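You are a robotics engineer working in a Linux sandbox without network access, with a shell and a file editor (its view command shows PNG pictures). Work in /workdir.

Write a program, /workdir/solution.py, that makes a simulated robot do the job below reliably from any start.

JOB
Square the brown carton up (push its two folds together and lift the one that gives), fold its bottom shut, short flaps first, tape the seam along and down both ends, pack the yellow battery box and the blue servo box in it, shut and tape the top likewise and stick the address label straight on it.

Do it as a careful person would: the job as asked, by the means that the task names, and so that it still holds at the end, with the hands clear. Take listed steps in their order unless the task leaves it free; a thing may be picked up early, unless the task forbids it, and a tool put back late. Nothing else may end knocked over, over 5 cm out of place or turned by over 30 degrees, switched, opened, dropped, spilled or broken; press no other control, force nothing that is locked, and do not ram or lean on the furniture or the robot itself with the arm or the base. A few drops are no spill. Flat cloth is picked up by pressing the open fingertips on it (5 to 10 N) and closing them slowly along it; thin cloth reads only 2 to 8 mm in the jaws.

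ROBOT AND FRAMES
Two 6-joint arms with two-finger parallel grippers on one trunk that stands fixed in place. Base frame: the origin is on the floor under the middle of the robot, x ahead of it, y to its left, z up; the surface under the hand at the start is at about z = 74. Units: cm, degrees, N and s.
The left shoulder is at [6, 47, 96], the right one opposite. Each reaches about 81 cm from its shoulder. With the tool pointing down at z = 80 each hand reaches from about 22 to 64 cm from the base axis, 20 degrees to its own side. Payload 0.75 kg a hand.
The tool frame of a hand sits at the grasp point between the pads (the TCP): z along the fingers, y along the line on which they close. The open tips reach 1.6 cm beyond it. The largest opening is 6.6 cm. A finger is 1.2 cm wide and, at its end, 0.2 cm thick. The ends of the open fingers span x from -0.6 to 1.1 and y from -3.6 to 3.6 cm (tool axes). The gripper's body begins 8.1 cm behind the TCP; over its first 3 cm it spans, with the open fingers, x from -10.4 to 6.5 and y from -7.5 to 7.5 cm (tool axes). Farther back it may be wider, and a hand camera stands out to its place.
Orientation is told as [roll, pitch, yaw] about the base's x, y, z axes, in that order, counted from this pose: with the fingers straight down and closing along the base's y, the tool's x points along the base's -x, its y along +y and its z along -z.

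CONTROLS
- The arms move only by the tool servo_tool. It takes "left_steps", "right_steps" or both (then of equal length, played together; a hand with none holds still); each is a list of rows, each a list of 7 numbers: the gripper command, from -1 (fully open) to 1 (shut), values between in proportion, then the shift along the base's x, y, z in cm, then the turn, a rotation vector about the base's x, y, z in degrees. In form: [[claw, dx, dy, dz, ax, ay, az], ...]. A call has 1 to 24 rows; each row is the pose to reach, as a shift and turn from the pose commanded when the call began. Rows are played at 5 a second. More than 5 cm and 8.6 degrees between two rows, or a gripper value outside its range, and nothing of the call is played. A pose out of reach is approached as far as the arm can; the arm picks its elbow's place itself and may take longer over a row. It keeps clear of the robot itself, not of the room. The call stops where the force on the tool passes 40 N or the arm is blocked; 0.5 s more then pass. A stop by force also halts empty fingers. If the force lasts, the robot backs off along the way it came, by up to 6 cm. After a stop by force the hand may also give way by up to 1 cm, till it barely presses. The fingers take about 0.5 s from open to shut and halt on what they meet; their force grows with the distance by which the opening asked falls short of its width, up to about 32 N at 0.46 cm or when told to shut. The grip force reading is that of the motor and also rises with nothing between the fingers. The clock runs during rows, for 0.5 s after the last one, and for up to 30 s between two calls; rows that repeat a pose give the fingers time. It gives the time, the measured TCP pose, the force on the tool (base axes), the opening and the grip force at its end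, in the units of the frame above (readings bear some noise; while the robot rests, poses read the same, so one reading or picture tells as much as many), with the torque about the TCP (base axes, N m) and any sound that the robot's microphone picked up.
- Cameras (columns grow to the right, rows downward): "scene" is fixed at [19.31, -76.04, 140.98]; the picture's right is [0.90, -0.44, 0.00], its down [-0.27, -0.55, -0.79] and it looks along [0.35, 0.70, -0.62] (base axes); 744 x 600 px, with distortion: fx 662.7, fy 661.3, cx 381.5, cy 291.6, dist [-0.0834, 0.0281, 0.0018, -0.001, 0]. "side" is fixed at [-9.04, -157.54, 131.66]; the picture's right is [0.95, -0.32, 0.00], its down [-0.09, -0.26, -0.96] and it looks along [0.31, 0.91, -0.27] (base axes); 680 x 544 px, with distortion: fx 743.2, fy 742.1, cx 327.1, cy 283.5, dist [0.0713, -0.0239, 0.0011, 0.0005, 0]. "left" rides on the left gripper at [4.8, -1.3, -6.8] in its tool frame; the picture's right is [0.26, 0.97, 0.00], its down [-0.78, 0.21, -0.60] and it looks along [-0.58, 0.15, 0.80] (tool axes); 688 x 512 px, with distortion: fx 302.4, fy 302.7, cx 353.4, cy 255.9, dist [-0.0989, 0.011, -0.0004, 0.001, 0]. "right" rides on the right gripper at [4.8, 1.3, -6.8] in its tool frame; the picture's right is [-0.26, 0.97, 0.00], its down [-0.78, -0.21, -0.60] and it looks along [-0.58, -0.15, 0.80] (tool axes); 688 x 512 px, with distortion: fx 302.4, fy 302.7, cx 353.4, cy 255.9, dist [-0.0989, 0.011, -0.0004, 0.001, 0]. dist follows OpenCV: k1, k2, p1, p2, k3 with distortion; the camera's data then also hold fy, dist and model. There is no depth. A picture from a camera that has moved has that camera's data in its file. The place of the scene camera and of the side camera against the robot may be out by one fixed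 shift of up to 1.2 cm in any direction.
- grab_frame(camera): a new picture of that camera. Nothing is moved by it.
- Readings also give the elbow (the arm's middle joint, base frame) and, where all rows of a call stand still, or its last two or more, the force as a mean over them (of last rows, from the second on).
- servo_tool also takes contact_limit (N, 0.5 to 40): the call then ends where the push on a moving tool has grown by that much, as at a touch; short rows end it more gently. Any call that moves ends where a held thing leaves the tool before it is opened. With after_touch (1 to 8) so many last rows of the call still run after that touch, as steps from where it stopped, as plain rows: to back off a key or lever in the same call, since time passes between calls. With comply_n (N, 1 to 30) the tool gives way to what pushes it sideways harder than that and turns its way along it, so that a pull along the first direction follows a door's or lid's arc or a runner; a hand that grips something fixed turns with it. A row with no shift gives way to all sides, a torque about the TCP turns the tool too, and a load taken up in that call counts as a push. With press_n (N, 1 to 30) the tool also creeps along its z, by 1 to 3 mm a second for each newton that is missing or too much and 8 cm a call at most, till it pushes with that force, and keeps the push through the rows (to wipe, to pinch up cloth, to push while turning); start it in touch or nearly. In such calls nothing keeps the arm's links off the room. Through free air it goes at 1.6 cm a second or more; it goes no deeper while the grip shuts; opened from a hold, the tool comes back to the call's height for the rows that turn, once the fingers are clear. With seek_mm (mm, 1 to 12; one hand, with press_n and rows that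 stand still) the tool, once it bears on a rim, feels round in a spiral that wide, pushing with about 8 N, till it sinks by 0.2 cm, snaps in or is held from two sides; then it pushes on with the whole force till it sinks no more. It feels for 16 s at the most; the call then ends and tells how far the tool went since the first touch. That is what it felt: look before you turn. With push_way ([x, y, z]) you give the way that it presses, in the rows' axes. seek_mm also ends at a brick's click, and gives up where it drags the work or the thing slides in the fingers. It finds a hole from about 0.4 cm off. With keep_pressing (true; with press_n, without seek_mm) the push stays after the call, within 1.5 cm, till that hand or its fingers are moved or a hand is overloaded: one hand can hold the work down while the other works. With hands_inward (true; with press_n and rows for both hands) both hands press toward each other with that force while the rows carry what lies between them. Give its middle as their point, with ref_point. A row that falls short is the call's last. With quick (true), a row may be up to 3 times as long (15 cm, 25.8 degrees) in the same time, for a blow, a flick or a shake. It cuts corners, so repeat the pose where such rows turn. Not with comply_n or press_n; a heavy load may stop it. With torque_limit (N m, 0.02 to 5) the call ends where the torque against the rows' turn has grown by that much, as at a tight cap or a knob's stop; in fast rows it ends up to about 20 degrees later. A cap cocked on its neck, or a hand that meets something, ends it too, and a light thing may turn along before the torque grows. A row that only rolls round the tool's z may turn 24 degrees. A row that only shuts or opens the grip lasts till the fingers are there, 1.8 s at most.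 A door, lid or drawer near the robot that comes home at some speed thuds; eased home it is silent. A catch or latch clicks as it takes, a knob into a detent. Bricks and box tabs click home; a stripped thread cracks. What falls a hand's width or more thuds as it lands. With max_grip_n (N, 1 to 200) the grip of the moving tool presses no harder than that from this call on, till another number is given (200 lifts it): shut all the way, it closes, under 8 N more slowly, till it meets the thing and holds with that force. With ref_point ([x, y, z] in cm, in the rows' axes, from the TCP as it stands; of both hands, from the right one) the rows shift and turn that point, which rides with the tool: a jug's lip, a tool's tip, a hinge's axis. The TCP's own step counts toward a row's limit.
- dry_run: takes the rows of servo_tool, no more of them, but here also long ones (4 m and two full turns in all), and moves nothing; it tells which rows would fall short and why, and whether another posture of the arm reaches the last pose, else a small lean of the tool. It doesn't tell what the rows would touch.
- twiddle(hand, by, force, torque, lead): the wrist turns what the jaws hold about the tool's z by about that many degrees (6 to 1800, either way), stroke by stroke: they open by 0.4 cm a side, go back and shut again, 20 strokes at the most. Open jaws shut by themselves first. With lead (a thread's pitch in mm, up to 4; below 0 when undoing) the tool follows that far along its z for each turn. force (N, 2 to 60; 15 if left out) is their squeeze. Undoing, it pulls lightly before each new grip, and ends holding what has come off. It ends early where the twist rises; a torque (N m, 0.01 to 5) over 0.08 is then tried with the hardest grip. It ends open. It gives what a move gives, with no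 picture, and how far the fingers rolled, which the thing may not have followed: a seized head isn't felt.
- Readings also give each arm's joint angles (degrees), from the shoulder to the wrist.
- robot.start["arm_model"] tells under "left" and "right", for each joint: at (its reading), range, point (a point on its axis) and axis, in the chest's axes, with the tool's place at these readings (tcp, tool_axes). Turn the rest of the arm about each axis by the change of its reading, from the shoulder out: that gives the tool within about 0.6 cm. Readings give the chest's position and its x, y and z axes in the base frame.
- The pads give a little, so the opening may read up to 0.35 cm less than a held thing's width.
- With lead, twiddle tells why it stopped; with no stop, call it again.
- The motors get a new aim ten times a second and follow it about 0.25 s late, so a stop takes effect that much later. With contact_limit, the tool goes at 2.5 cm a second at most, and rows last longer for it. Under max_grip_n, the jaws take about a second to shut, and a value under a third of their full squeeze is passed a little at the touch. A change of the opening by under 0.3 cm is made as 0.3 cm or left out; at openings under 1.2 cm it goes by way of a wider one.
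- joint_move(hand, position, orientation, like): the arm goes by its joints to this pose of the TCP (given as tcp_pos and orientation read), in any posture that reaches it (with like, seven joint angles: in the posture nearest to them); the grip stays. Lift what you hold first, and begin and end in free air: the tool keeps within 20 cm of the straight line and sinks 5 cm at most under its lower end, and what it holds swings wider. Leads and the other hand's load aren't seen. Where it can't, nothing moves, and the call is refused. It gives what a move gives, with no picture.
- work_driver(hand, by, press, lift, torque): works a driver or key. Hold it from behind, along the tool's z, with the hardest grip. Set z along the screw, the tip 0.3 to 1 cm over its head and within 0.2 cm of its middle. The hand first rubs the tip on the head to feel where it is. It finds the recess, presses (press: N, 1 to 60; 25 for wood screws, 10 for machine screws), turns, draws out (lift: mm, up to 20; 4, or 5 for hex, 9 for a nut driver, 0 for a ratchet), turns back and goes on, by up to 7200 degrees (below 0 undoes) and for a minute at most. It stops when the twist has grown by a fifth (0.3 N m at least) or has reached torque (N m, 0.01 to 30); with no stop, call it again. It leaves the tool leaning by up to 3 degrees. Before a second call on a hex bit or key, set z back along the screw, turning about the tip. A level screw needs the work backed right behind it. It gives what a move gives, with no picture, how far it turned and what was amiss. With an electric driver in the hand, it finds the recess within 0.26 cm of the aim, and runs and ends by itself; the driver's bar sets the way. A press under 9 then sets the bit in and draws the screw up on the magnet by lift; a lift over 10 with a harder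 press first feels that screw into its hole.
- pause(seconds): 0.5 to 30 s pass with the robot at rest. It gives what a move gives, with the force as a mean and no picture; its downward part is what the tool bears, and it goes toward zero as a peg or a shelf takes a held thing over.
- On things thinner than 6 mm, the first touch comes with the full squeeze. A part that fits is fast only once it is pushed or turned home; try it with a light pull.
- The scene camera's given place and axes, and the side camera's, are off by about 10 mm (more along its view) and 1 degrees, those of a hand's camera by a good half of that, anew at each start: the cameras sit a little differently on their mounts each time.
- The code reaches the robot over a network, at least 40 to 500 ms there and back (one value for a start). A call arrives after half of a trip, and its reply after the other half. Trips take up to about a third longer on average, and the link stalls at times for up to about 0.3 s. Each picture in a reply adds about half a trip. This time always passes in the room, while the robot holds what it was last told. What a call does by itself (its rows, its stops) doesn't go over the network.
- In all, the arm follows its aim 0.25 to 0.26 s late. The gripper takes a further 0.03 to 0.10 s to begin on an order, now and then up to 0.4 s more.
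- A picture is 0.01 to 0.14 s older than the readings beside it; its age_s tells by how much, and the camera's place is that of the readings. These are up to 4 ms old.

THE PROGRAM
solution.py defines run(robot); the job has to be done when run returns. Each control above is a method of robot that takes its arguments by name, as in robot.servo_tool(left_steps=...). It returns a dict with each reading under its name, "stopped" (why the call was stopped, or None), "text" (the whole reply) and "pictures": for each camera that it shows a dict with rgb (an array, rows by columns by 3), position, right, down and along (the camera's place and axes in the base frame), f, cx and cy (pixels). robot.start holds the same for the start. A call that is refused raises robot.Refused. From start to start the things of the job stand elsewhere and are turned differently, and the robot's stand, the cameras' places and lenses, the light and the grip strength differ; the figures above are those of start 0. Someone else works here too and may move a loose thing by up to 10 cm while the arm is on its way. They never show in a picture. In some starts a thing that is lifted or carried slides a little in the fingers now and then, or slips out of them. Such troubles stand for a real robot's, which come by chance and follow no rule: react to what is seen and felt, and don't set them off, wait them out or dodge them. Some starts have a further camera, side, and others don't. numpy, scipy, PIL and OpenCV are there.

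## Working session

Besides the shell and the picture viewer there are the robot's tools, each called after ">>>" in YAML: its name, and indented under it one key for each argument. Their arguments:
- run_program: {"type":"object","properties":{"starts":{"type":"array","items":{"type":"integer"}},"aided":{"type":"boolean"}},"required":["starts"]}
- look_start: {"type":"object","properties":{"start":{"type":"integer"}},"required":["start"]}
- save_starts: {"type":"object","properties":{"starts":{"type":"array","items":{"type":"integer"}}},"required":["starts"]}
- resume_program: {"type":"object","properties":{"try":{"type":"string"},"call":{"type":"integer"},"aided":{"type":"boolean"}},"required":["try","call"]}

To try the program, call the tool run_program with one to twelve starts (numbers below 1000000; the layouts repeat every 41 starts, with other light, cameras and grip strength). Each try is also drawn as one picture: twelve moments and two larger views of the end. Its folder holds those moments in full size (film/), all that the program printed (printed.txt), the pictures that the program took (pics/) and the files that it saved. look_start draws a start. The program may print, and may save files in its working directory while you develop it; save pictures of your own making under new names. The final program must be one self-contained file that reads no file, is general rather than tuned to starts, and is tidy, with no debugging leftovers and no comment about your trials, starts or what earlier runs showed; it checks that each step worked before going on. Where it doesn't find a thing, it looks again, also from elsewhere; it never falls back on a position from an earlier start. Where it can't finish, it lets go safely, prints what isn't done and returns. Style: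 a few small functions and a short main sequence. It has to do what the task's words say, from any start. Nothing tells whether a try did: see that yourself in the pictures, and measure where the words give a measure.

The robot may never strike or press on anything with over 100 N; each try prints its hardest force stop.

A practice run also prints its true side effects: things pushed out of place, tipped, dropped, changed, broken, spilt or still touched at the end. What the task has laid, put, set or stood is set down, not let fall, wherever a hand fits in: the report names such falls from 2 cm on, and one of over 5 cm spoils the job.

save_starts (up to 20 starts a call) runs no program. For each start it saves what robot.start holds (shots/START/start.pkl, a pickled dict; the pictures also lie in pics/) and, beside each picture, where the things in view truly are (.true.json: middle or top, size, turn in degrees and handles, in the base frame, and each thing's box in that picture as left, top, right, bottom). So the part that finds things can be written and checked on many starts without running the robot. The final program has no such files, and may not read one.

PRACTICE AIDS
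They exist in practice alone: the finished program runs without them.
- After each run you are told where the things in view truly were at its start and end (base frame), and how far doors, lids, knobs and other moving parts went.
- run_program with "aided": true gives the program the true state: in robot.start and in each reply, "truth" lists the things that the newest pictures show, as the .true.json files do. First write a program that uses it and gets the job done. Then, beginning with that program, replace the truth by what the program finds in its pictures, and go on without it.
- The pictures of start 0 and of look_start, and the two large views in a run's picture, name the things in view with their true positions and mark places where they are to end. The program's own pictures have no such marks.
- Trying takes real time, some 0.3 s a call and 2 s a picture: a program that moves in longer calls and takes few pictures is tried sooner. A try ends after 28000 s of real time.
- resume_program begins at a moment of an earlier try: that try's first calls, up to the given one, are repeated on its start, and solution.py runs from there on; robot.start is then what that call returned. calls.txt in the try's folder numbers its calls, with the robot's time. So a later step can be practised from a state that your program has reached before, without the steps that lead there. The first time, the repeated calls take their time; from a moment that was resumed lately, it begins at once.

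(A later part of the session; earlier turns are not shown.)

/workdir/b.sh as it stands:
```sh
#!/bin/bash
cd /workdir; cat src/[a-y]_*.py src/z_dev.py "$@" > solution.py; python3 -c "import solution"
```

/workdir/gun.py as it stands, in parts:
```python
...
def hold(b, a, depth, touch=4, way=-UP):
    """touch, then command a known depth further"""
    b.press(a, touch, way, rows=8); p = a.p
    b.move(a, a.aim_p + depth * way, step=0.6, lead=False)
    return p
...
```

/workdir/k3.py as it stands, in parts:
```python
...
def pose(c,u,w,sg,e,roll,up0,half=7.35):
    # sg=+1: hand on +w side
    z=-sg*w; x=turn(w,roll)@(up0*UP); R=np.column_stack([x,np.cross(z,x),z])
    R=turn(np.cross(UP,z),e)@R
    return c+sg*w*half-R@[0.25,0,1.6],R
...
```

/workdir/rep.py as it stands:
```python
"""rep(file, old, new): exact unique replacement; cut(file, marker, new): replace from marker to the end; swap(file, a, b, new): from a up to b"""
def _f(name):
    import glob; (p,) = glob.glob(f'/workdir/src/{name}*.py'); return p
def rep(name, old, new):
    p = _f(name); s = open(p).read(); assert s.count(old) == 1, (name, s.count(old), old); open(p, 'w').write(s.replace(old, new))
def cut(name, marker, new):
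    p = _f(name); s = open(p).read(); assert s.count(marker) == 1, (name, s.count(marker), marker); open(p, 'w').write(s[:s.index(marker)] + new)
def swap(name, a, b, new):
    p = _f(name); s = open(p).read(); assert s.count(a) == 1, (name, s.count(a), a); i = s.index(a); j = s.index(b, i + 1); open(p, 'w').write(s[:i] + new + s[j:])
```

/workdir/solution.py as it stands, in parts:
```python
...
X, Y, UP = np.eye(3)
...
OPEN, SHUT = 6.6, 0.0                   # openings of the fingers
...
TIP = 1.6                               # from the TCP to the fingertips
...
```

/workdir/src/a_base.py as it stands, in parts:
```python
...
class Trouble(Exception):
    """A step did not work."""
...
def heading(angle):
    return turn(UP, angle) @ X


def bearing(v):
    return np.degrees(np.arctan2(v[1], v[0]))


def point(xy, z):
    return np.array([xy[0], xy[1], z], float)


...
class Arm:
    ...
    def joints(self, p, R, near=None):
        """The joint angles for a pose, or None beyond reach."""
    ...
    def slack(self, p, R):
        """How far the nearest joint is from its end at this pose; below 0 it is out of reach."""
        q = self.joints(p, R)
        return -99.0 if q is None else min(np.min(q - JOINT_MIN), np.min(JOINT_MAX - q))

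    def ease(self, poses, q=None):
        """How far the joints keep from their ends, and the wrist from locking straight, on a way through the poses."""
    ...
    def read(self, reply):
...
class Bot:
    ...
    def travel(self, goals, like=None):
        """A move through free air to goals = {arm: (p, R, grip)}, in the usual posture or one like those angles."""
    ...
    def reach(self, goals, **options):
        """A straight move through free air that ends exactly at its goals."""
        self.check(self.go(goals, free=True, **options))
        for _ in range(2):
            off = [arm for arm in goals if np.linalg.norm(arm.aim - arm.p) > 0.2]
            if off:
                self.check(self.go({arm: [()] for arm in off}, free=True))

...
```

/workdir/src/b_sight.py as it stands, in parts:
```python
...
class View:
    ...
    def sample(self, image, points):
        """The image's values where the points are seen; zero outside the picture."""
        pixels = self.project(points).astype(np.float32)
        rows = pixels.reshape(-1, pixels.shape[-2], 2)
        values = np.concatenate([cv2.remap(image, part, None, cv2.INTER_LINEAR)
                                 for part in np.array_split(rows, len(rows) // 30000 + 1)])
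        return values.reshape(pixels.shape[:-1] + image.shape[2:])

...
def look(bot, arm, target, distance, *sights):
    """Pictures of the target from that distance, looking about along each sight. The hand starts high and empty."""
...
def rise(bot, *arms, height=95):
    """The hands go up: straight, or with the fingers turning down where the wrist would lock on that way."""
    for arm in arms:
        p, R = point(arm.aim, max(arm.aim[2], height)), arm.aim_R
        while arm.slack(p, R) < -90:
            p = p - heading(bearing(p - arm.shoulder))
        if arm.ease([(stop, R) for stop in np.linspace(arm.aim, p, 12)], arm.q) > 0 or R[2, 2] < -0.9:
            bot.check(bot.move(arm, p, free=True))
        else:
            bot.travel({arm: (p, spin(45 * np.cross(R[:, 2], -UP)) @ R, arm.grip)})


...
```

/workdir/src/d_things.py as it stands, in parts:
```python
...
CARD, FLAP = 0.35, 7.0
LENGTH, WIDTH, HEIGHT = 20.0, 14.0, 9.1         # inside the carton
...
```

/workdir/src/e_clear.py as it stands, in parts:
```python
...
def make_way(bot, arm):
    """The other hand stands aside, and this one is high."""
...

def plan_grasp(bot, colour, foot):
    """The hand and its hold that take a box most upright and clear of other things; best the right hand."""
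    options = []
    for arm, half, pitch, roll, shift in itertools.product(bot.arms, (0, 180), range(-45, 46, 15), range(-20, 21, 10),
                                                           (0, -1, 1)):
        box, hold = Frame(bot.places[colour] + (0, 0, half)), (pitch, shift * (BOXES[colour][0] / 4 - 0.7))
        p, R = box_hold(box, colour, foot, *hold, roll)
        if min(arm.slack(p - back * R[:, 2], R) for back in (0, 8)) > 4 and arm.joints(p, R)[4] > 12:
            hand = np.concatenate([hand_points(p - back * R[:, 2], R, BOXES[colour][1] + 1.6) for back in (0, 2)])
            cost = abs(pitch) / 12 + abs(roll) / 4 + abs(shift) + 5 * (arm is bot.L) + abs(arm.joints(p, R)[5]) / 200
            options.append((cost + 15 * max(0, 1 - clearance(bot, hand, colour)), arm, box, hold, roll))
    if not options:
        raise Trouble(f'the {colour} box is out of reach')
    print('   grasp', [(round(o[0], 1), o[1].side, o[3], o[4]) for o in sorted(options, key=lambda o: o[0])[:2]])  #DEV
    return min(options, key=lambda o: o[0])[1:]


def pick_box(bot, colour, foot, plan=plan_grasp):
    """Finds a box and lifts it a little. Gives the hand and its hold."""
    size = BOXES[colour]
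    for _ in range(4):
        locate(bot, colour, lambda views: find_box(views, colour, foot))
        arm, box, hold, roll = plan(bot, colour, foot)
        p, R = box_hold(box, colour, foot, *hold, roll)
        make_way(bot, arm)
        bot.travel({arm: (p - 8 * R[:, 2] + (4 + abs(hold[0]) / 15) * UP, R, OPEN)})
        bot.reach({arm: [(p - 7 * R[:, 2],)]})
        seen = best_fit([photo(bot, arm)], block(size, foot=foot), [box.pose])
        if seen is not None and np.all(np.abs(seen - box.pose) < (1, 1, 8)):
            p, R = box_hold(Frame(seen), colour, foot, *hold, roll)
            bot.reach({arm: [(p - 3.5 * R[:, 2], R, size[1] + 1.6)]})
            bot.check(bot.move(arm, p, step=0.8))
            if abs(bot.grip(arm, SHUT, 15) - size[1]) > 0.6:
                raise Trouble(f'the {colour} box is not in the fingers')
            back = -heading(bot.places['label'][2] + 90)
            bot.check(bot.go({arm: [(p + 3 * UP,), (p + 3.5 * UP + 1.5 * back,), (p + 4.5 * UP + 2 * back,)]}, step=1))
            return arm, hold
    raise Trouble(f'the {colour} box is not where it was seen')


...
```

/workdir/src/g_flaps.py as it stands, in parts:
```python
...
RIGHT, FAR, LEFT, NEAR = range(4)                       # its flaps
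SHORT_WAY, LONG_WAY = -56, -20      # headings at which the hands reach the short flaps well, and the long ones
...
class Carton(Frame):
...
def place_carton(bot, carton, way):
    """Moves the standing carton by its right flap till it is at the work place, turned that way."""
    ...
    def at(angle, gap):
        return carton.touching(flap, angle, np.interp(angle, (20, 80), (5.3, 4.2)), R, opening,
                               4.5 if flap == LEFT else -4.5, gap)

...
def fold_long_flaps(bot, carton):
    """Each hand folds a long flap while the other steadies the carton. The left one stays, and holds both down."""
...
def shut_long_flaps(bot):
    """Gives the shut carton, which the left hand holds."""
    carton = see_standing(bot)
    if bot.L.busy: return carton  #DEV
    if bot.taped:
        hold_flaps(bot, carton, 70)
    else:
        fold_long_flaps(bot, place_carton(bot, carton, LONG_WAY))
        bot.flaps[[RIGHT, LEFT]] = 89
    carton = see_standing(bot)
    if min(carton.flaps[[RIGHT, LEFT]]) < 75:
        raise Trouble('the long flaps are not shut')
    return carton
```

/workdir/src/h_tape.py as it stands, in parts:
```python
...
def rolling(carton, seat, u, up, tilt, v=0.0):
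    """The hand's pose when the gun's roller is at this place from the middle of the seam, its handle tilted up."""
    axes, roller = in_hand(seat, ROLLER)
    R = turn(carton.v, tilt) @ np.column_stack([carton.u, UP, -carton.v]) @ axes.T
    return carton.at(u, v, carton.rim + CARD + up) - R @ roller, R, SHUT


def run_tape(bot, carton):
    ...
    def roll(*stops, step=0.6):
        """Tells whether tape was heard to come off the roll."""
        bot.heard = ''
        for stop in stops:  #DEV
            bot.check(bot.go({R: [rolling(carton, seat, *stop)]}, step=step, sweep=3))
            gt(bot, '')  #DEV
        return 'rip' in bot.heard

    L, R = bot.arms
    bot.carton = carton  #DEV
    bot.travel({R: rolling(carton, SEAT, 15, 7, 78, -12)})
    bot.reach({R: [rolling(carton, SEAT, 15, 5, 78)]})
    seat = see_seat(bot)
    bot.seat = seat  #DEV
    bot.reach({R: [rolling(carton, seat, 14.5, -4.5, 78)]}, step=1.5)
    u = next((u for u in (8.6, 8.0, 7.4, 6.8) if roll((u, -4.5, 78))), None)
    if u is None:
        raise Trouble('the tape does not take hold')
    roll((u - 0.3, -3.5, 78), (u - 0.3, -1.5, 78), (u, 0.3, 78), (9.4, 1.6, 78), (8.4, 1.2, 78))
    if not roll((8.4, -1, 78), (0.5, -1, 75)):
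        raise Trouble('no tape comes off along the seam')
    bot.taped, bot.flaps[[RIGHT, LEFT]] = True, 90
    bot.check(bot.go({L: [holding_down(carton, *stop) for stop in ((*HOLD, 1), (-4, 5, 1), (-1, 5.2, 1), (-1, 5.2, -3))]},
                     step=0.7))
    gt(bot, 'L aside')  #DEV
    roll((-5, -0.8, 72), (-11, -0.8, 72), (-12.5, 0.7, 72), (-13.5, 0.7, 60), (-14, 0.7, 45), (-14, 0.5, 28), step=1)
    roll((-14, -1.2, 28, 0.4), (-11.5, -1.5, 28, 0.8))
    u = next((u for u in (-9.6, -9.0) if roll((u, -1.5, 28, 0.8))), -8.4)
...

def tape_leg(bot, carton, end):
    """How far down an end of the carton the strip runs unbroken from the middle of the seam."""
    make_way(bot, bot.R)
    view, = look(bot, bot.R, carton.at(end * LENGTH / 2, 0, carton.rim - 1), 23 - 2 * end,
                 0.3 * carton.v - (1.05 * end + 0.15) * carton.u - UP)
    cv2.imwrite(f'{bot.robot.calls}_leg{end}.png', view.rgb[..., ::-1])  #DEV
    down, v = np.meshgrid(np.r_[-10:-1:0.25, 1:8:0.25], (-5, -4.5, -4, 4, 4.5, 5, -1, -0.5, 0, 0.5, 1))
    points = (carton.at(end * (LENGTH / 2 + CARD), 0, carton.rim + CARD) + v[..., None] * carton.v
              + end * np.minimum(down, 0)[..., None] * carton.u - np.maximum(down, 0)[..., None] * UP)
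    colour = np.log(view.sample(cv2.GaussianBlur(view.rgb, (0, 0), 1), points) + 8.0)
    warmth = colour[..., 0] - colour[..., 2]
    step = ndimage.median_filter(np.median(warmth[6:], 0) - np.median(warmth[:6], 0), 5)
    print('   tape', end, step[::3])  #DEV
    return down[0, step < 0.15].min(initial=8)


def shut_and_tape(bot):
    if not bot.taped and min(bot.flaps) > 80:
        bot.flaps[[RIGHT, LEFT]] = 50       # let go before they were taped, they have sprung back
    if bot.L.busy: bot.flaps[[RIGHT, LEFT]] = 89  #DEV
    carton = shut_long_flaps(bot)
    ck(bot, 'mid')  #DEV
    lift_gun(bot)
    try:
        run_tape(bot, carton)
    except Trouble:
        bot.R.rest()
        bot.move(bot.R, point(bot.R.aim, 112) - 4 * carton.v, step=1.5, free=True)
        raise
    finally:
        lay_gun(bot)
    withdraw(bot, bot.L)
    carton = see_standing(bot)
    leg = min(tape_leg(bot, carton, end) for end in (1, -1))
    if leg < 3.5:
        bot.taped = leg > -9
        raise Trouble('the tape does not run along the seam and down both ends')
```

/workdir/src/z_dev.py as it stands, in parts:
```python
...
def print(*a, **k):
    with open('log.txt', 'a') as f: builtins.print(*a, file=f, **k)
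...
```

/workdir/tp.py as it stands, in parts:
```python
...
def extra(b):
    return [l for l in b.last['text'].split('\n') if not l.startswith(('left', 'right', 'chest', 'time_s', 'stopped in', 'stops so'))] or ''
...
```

View /workdir/v/a.png

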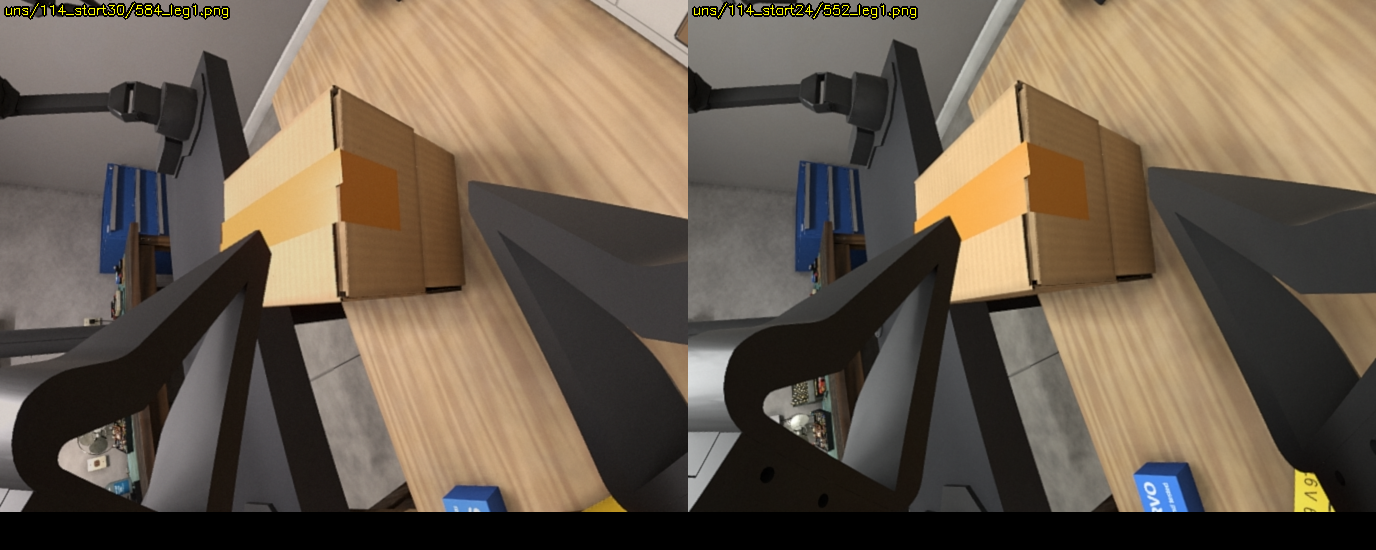

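```bash
cd /workdir && python3 - <<'E'
exec(open('/workdir/rep.py').read())
swap('h_', "def tape_leg(", "def shut_and_tape", '''def see_tape(bot, carton):
    """How far down both ends the strip runs unbroken from the middle of the seam; below 0 it ends before the rim."""
    half = np.r_[0:9.3:0.25, 11.3:18.4:0.25]
    along, v = np.meshgrid(np.r_[-half[::-1], half], (-5, -4.5, -4, 4, 4.5, 5, -1, -0.5, 0, 0.5, 1))
    down = np.abs(along) - LENGTH / 2 - CARD
    points = (carton.at(0, 0, carton.rim + CARD) + v[..., None] * carton.v - np.maximum(down, 0)[..., None] * UP
              + np.clip(along, -LENGTH / 2 - CARD, LENGTH / 2 + CARD)[..., None] * carton.u)
    contrast = 0
    make_way(bot, bot.R)
    for end in (1, -1):
        view, = look(bot, bot.R, carton.at(end * LENGTH / 2, 0, carton.rim - 1), 23 - 2 * end,
                     0.3 * carton.v - (1.05 * end + 0.15) * carton.u - UP)
        cv2.imwrite(f'{bot.robot.calls}_leg{end}.png', view.rgb[..., ::-1])  #DEV
        colour = np.log(view.sample(cv2.GaussianBlur(view.rgb, (0, 0), 1), points) + 8.0)
        warmth = colour[..., 0] - colour[..., 2]
        step = ndimage.median_filter(np.median(warmth[6:], 0) - np.median(warmth[:6], 0), 5)
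        contrast = np.maximum(contrast, step * (end * along[0] > -LENGTH / 2))
    print('   tape', contrast[::5], [down[0, (contrast < 0.12) & (along[0] * end > 0)].min(initial=8).round(1) for end in (1, -1)])  #DEV
    return down[0, contrast < 0.12].min(initial=8)


''')
rep('h_', "    leg = min(tape_leg(bot, carton, end) for end in (1, -1))\n", "    leg = see_tape(bot, carton)\n")
swap('h_', "    bot.reach({R: [rolling(carton, seat, 14.5, -4.5, 78)]}, step=1.5)", "    if not roll((8.4, -1, 78)", '''    for u in (8.4, 7.6, 6.8):
        bot.reach({R: [rolling(carton, seat, 14.5, -4.5, 78)]}, step=1.5)
        if roll((u, -4.5, 78), (u - 0.3, -3.5, 78), (u - 0.3, -1.5, 78), (u, 0.3, 78)):
            break
        roll((14.5, 0, 78))
    else:
        raise Trouble('the tape does not take hold')
    roll((9.4, 1.6, 78), (8.4, 1.2, 78))
''')
s=open('s.py').read()
i=s.index("            v = [float(x) for x in re.findall(r'-?\\d+\\.\\d*', l.split('[')[1])]"); j=s.index('\n',i)
s=s[:i]+"            extra.append('/'.join(re.findall(r'-?\\d+\\.\\d', l.split('] [')[1].replace('float64', ''))))"+s[j:]
open('s.py','w').write(s)
E
sed -n '/def run_tape/,/^def see_tape/p' src/h_tape.py
```

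```text
def run_tape(bot, carton):
    """Rolls a strip up the far end, along the seam and down the near end, and cuts it."""
    def roll(*stops, step=0.6):
        """Tells whether tape was heard to come off the roll."""
        bot.heard = ''
        for stop in stops:  #DEV
            bot.check(bot.go({R: [rolling(carton, seat, *stop)]}, step=step, sweep=3))
            gt(bot, '')  #DEV
        return 'rip' in bot.heard

    L, R = bot.arms
    bot.carton = carton  #DEV
    bot.travel({R: rolling(carton, SEAT, 15, 7, 78, -12)})
    bot.reach({R: [rolling(carton, SEAT, 15, 5, 78)]})
    seat = see_seat(bot)
    bot.seat = seat  #DEV
    for u in (8.4, 7.6, 6.8):
        bot.reach({R: [rolling(carton, seat, 14.5, -4.5, 78)]}, step=1.5)
        if roll((u, -4.5, 78), (u - 0.3, -3.5, 78), (u - 0.3, -1.5, 78), (u, 0.3, 78)):
            break
        roll((14.5, 0, 78))
    else:
        raise Trouble('the tape does not take hold')
    roll((9.4, 1.6, 78), (8.4, 1.2, 78))
    if not roll((8.4, -1, 78), (0.5, -1, 75)):
        raise Trouble('no tape comes off along the seam')
    bot.taped, bot.flaps[[RIGHT, LEFT]] = True, 90
    bot.check(bot.go({L: [holding_down(carton, *stop) for stop in ((*HOLD, 1), (-4, 5, 1), (-1, 5.2, 1), (-1, 5.2, -3))]},
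                     step=0.7))
    gt(bot, 'L aside')  #DEV
    roll((-5, -0.8, 72), (-11, -0.8, 72), (-12.5, 0.7, 72), (-13.5, 0.7, 60), (-14, 0.7, 45), (-14, 0.5, 28), step=1)
    roll((-14, -1.2, 28, 0.4), (-11.5, -1.5, 28, 0.8))
    u = next((u for u in (-9.6, -9.0) if roll((u, -1.5, 28, 0.8))), -8.4)
    roll((u, -2, 28, 0.8), (u, -3.6, 28, 0.8))
    roll((-14, -3.6, 28), (-17.5, -1, 40), (-17.5, 5, 60), step=1)
    roll((-5, 8, 78, -20), step=2.5)


def see_tape(bot, carton):
```

```bash
cd /workdir && for d in runs/113_* runs/114_*; do echo "$(basename $d): $(grep -v '^[0-9]' $d/printed.txt | head -c 300 | tr '\n' ' ')"; python3 - $d <<'E'
import re,sys,numpy as np
L=open(sys.argv[1]+'/log.txt').read().split('\n')
def vec(l): return np.array([float(x) for x in re.findall(r'-?\d+\.\d*',l.split('[')[1].split(']')[0])])
try:
    f=[l for l in L[:12] if l.startswith('   fits')]; first=dict(zip(('gun','label','yellow','blue'),f))
    out=[]
    for n in first:
        s=next((l for l in L if l.startswith('   seen '+n)),None)
        if s and 'fits []' not in first[n]: out.append(f'{n} {np.linalg.norm((vec(s)-vec(first[n]))[:2]):.1f}')
    c=vec(next(l for l in L if l.startswith('   carton'))); i=next(k for k,l in enumerate(L) if l.startswith('== 3')); s=vec(L[i+1]); out.append(f'carton {np.linalg.norm((s[:2]-c[:2])):.1f}')
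    print('    ',*out, 'locates', [sum(l.startswith('   seen '+n) for l in L) for n in first])
except Exception as e: print('    ',*out)
E
done
```

```text
113_start13: 
     gun 0.2 label 0.0 yellow 0.1 blue 0.0 carton 0.6 locates [6, 1, 4, 3]
113_start16: 
     gun 0.2 yellow 0.2 blue 0.0 carton 0.1 locates [2, 0, 1, 1]
113_start24: 
     gun 0.3 label 0.0 yellow 0.1 blue 0.0 carton 0.2 locates [6, 1, 3, 3]
113_start38: 
     gun 0.1 label 0.1 yellow 0.1 blue 0.1 carton 0.3 locates [6, 1, 3, 3]
114_start1: 
     gun 0.2 yellow 0.1 blue 0.0 carton 0.1 locates [2, 0, 2, 2]
114_start14: 
     gun 0.4 blue 0.1
114_start16: 
     gun 0.1 yellow 0.2 blue 0.0 carton 0.1 locates [3, 0, 1, 1]
114_start21: 
     gun 0.2 yellow 0.0 blue 0.0 carton 0.3 locates [3, 0, 2, 1]
114_start22: 
     gun 0.3 yellow 0.0 blue 0.0 carton 0.1 locates [2, 0, 1, 2]
114_start23: 
    
114_start24: 
     gun 0.3 label 0.0 yellow 0.0 blue 0.0 carton 0.2 locates [6, 1, 3, 3]
114_start25: 
     gun 0.1 yellow 0.2 blue 0.1 carton 0.1 locates [2, 0, 1, 1]
114_start30: 
     gun 0.2 yellow 0.1 blue 0.1 carton 0.3 locates [5, 0, 2, 2]
114_start34: 
     gun 0.2 label 0.1 yellow 0.0 blue 0.0 carton 0.3 locates [6, 1, 2, 4]
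114_start5: 
    
114_start8: 
     gun 0.3 yellow 0.1 blue 0.0 carton 0.3 locates [3, 0, 1, 1]
```

```bash
cd /workdir && python3 - <<'E'
exec(open('/workdir/rep.py').read())
rep('b_', "        while arm.slack(p, R) < -90:\n            p = p - heading(bearing(p - arm.shoulder))", "        while np.linalg.norm(p - (20 + TIP) * R[:, 2] - arm.shoulder) > 60.2:\n            p = p - 0.5 * heading(bearing(p - arm.shoulder))")
rep('e_', "        if min(arm.slack(p - back * R[:, 2], R) for back in (0, 8)) > 4 and arm.joints(p, R)[4] > 12:\n", "        if arm.ease([(p, R), (p - 7 * R[:, 2], R), (over_box(p, R), R)]) > 5:\n")
rep('e_', "bot.travel({arm: (p - 8 * R[:, 2] + (4 + abs(hold[0]) / 15) * UP, R, OPEN)})", "bot.travel({arm: (over_box(p, R), R, OPEN)})")
rep('e_', "def plan_grasp(", '''def over_box(p, R):
    """Where the hand comes from to take a box at this pose."""
    return point(p - 8 * R[:, 2], p[2] + 12)


def plan_grasp(''')
rep('g_', """    else:
        fold_long_flaps(bot, place_carton(bot, carton, LONG_WAY))
""", """    else:
        fold_long_flaps(bot, place_carton(bot, carton, LONG_WAY) if carton.flaps[RIGHT] < 20 else carton)
""")
E
./b.sh e.py; cat e.py
```

```text
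def run(robot):
    main(robot, last=14, tries=3)
```

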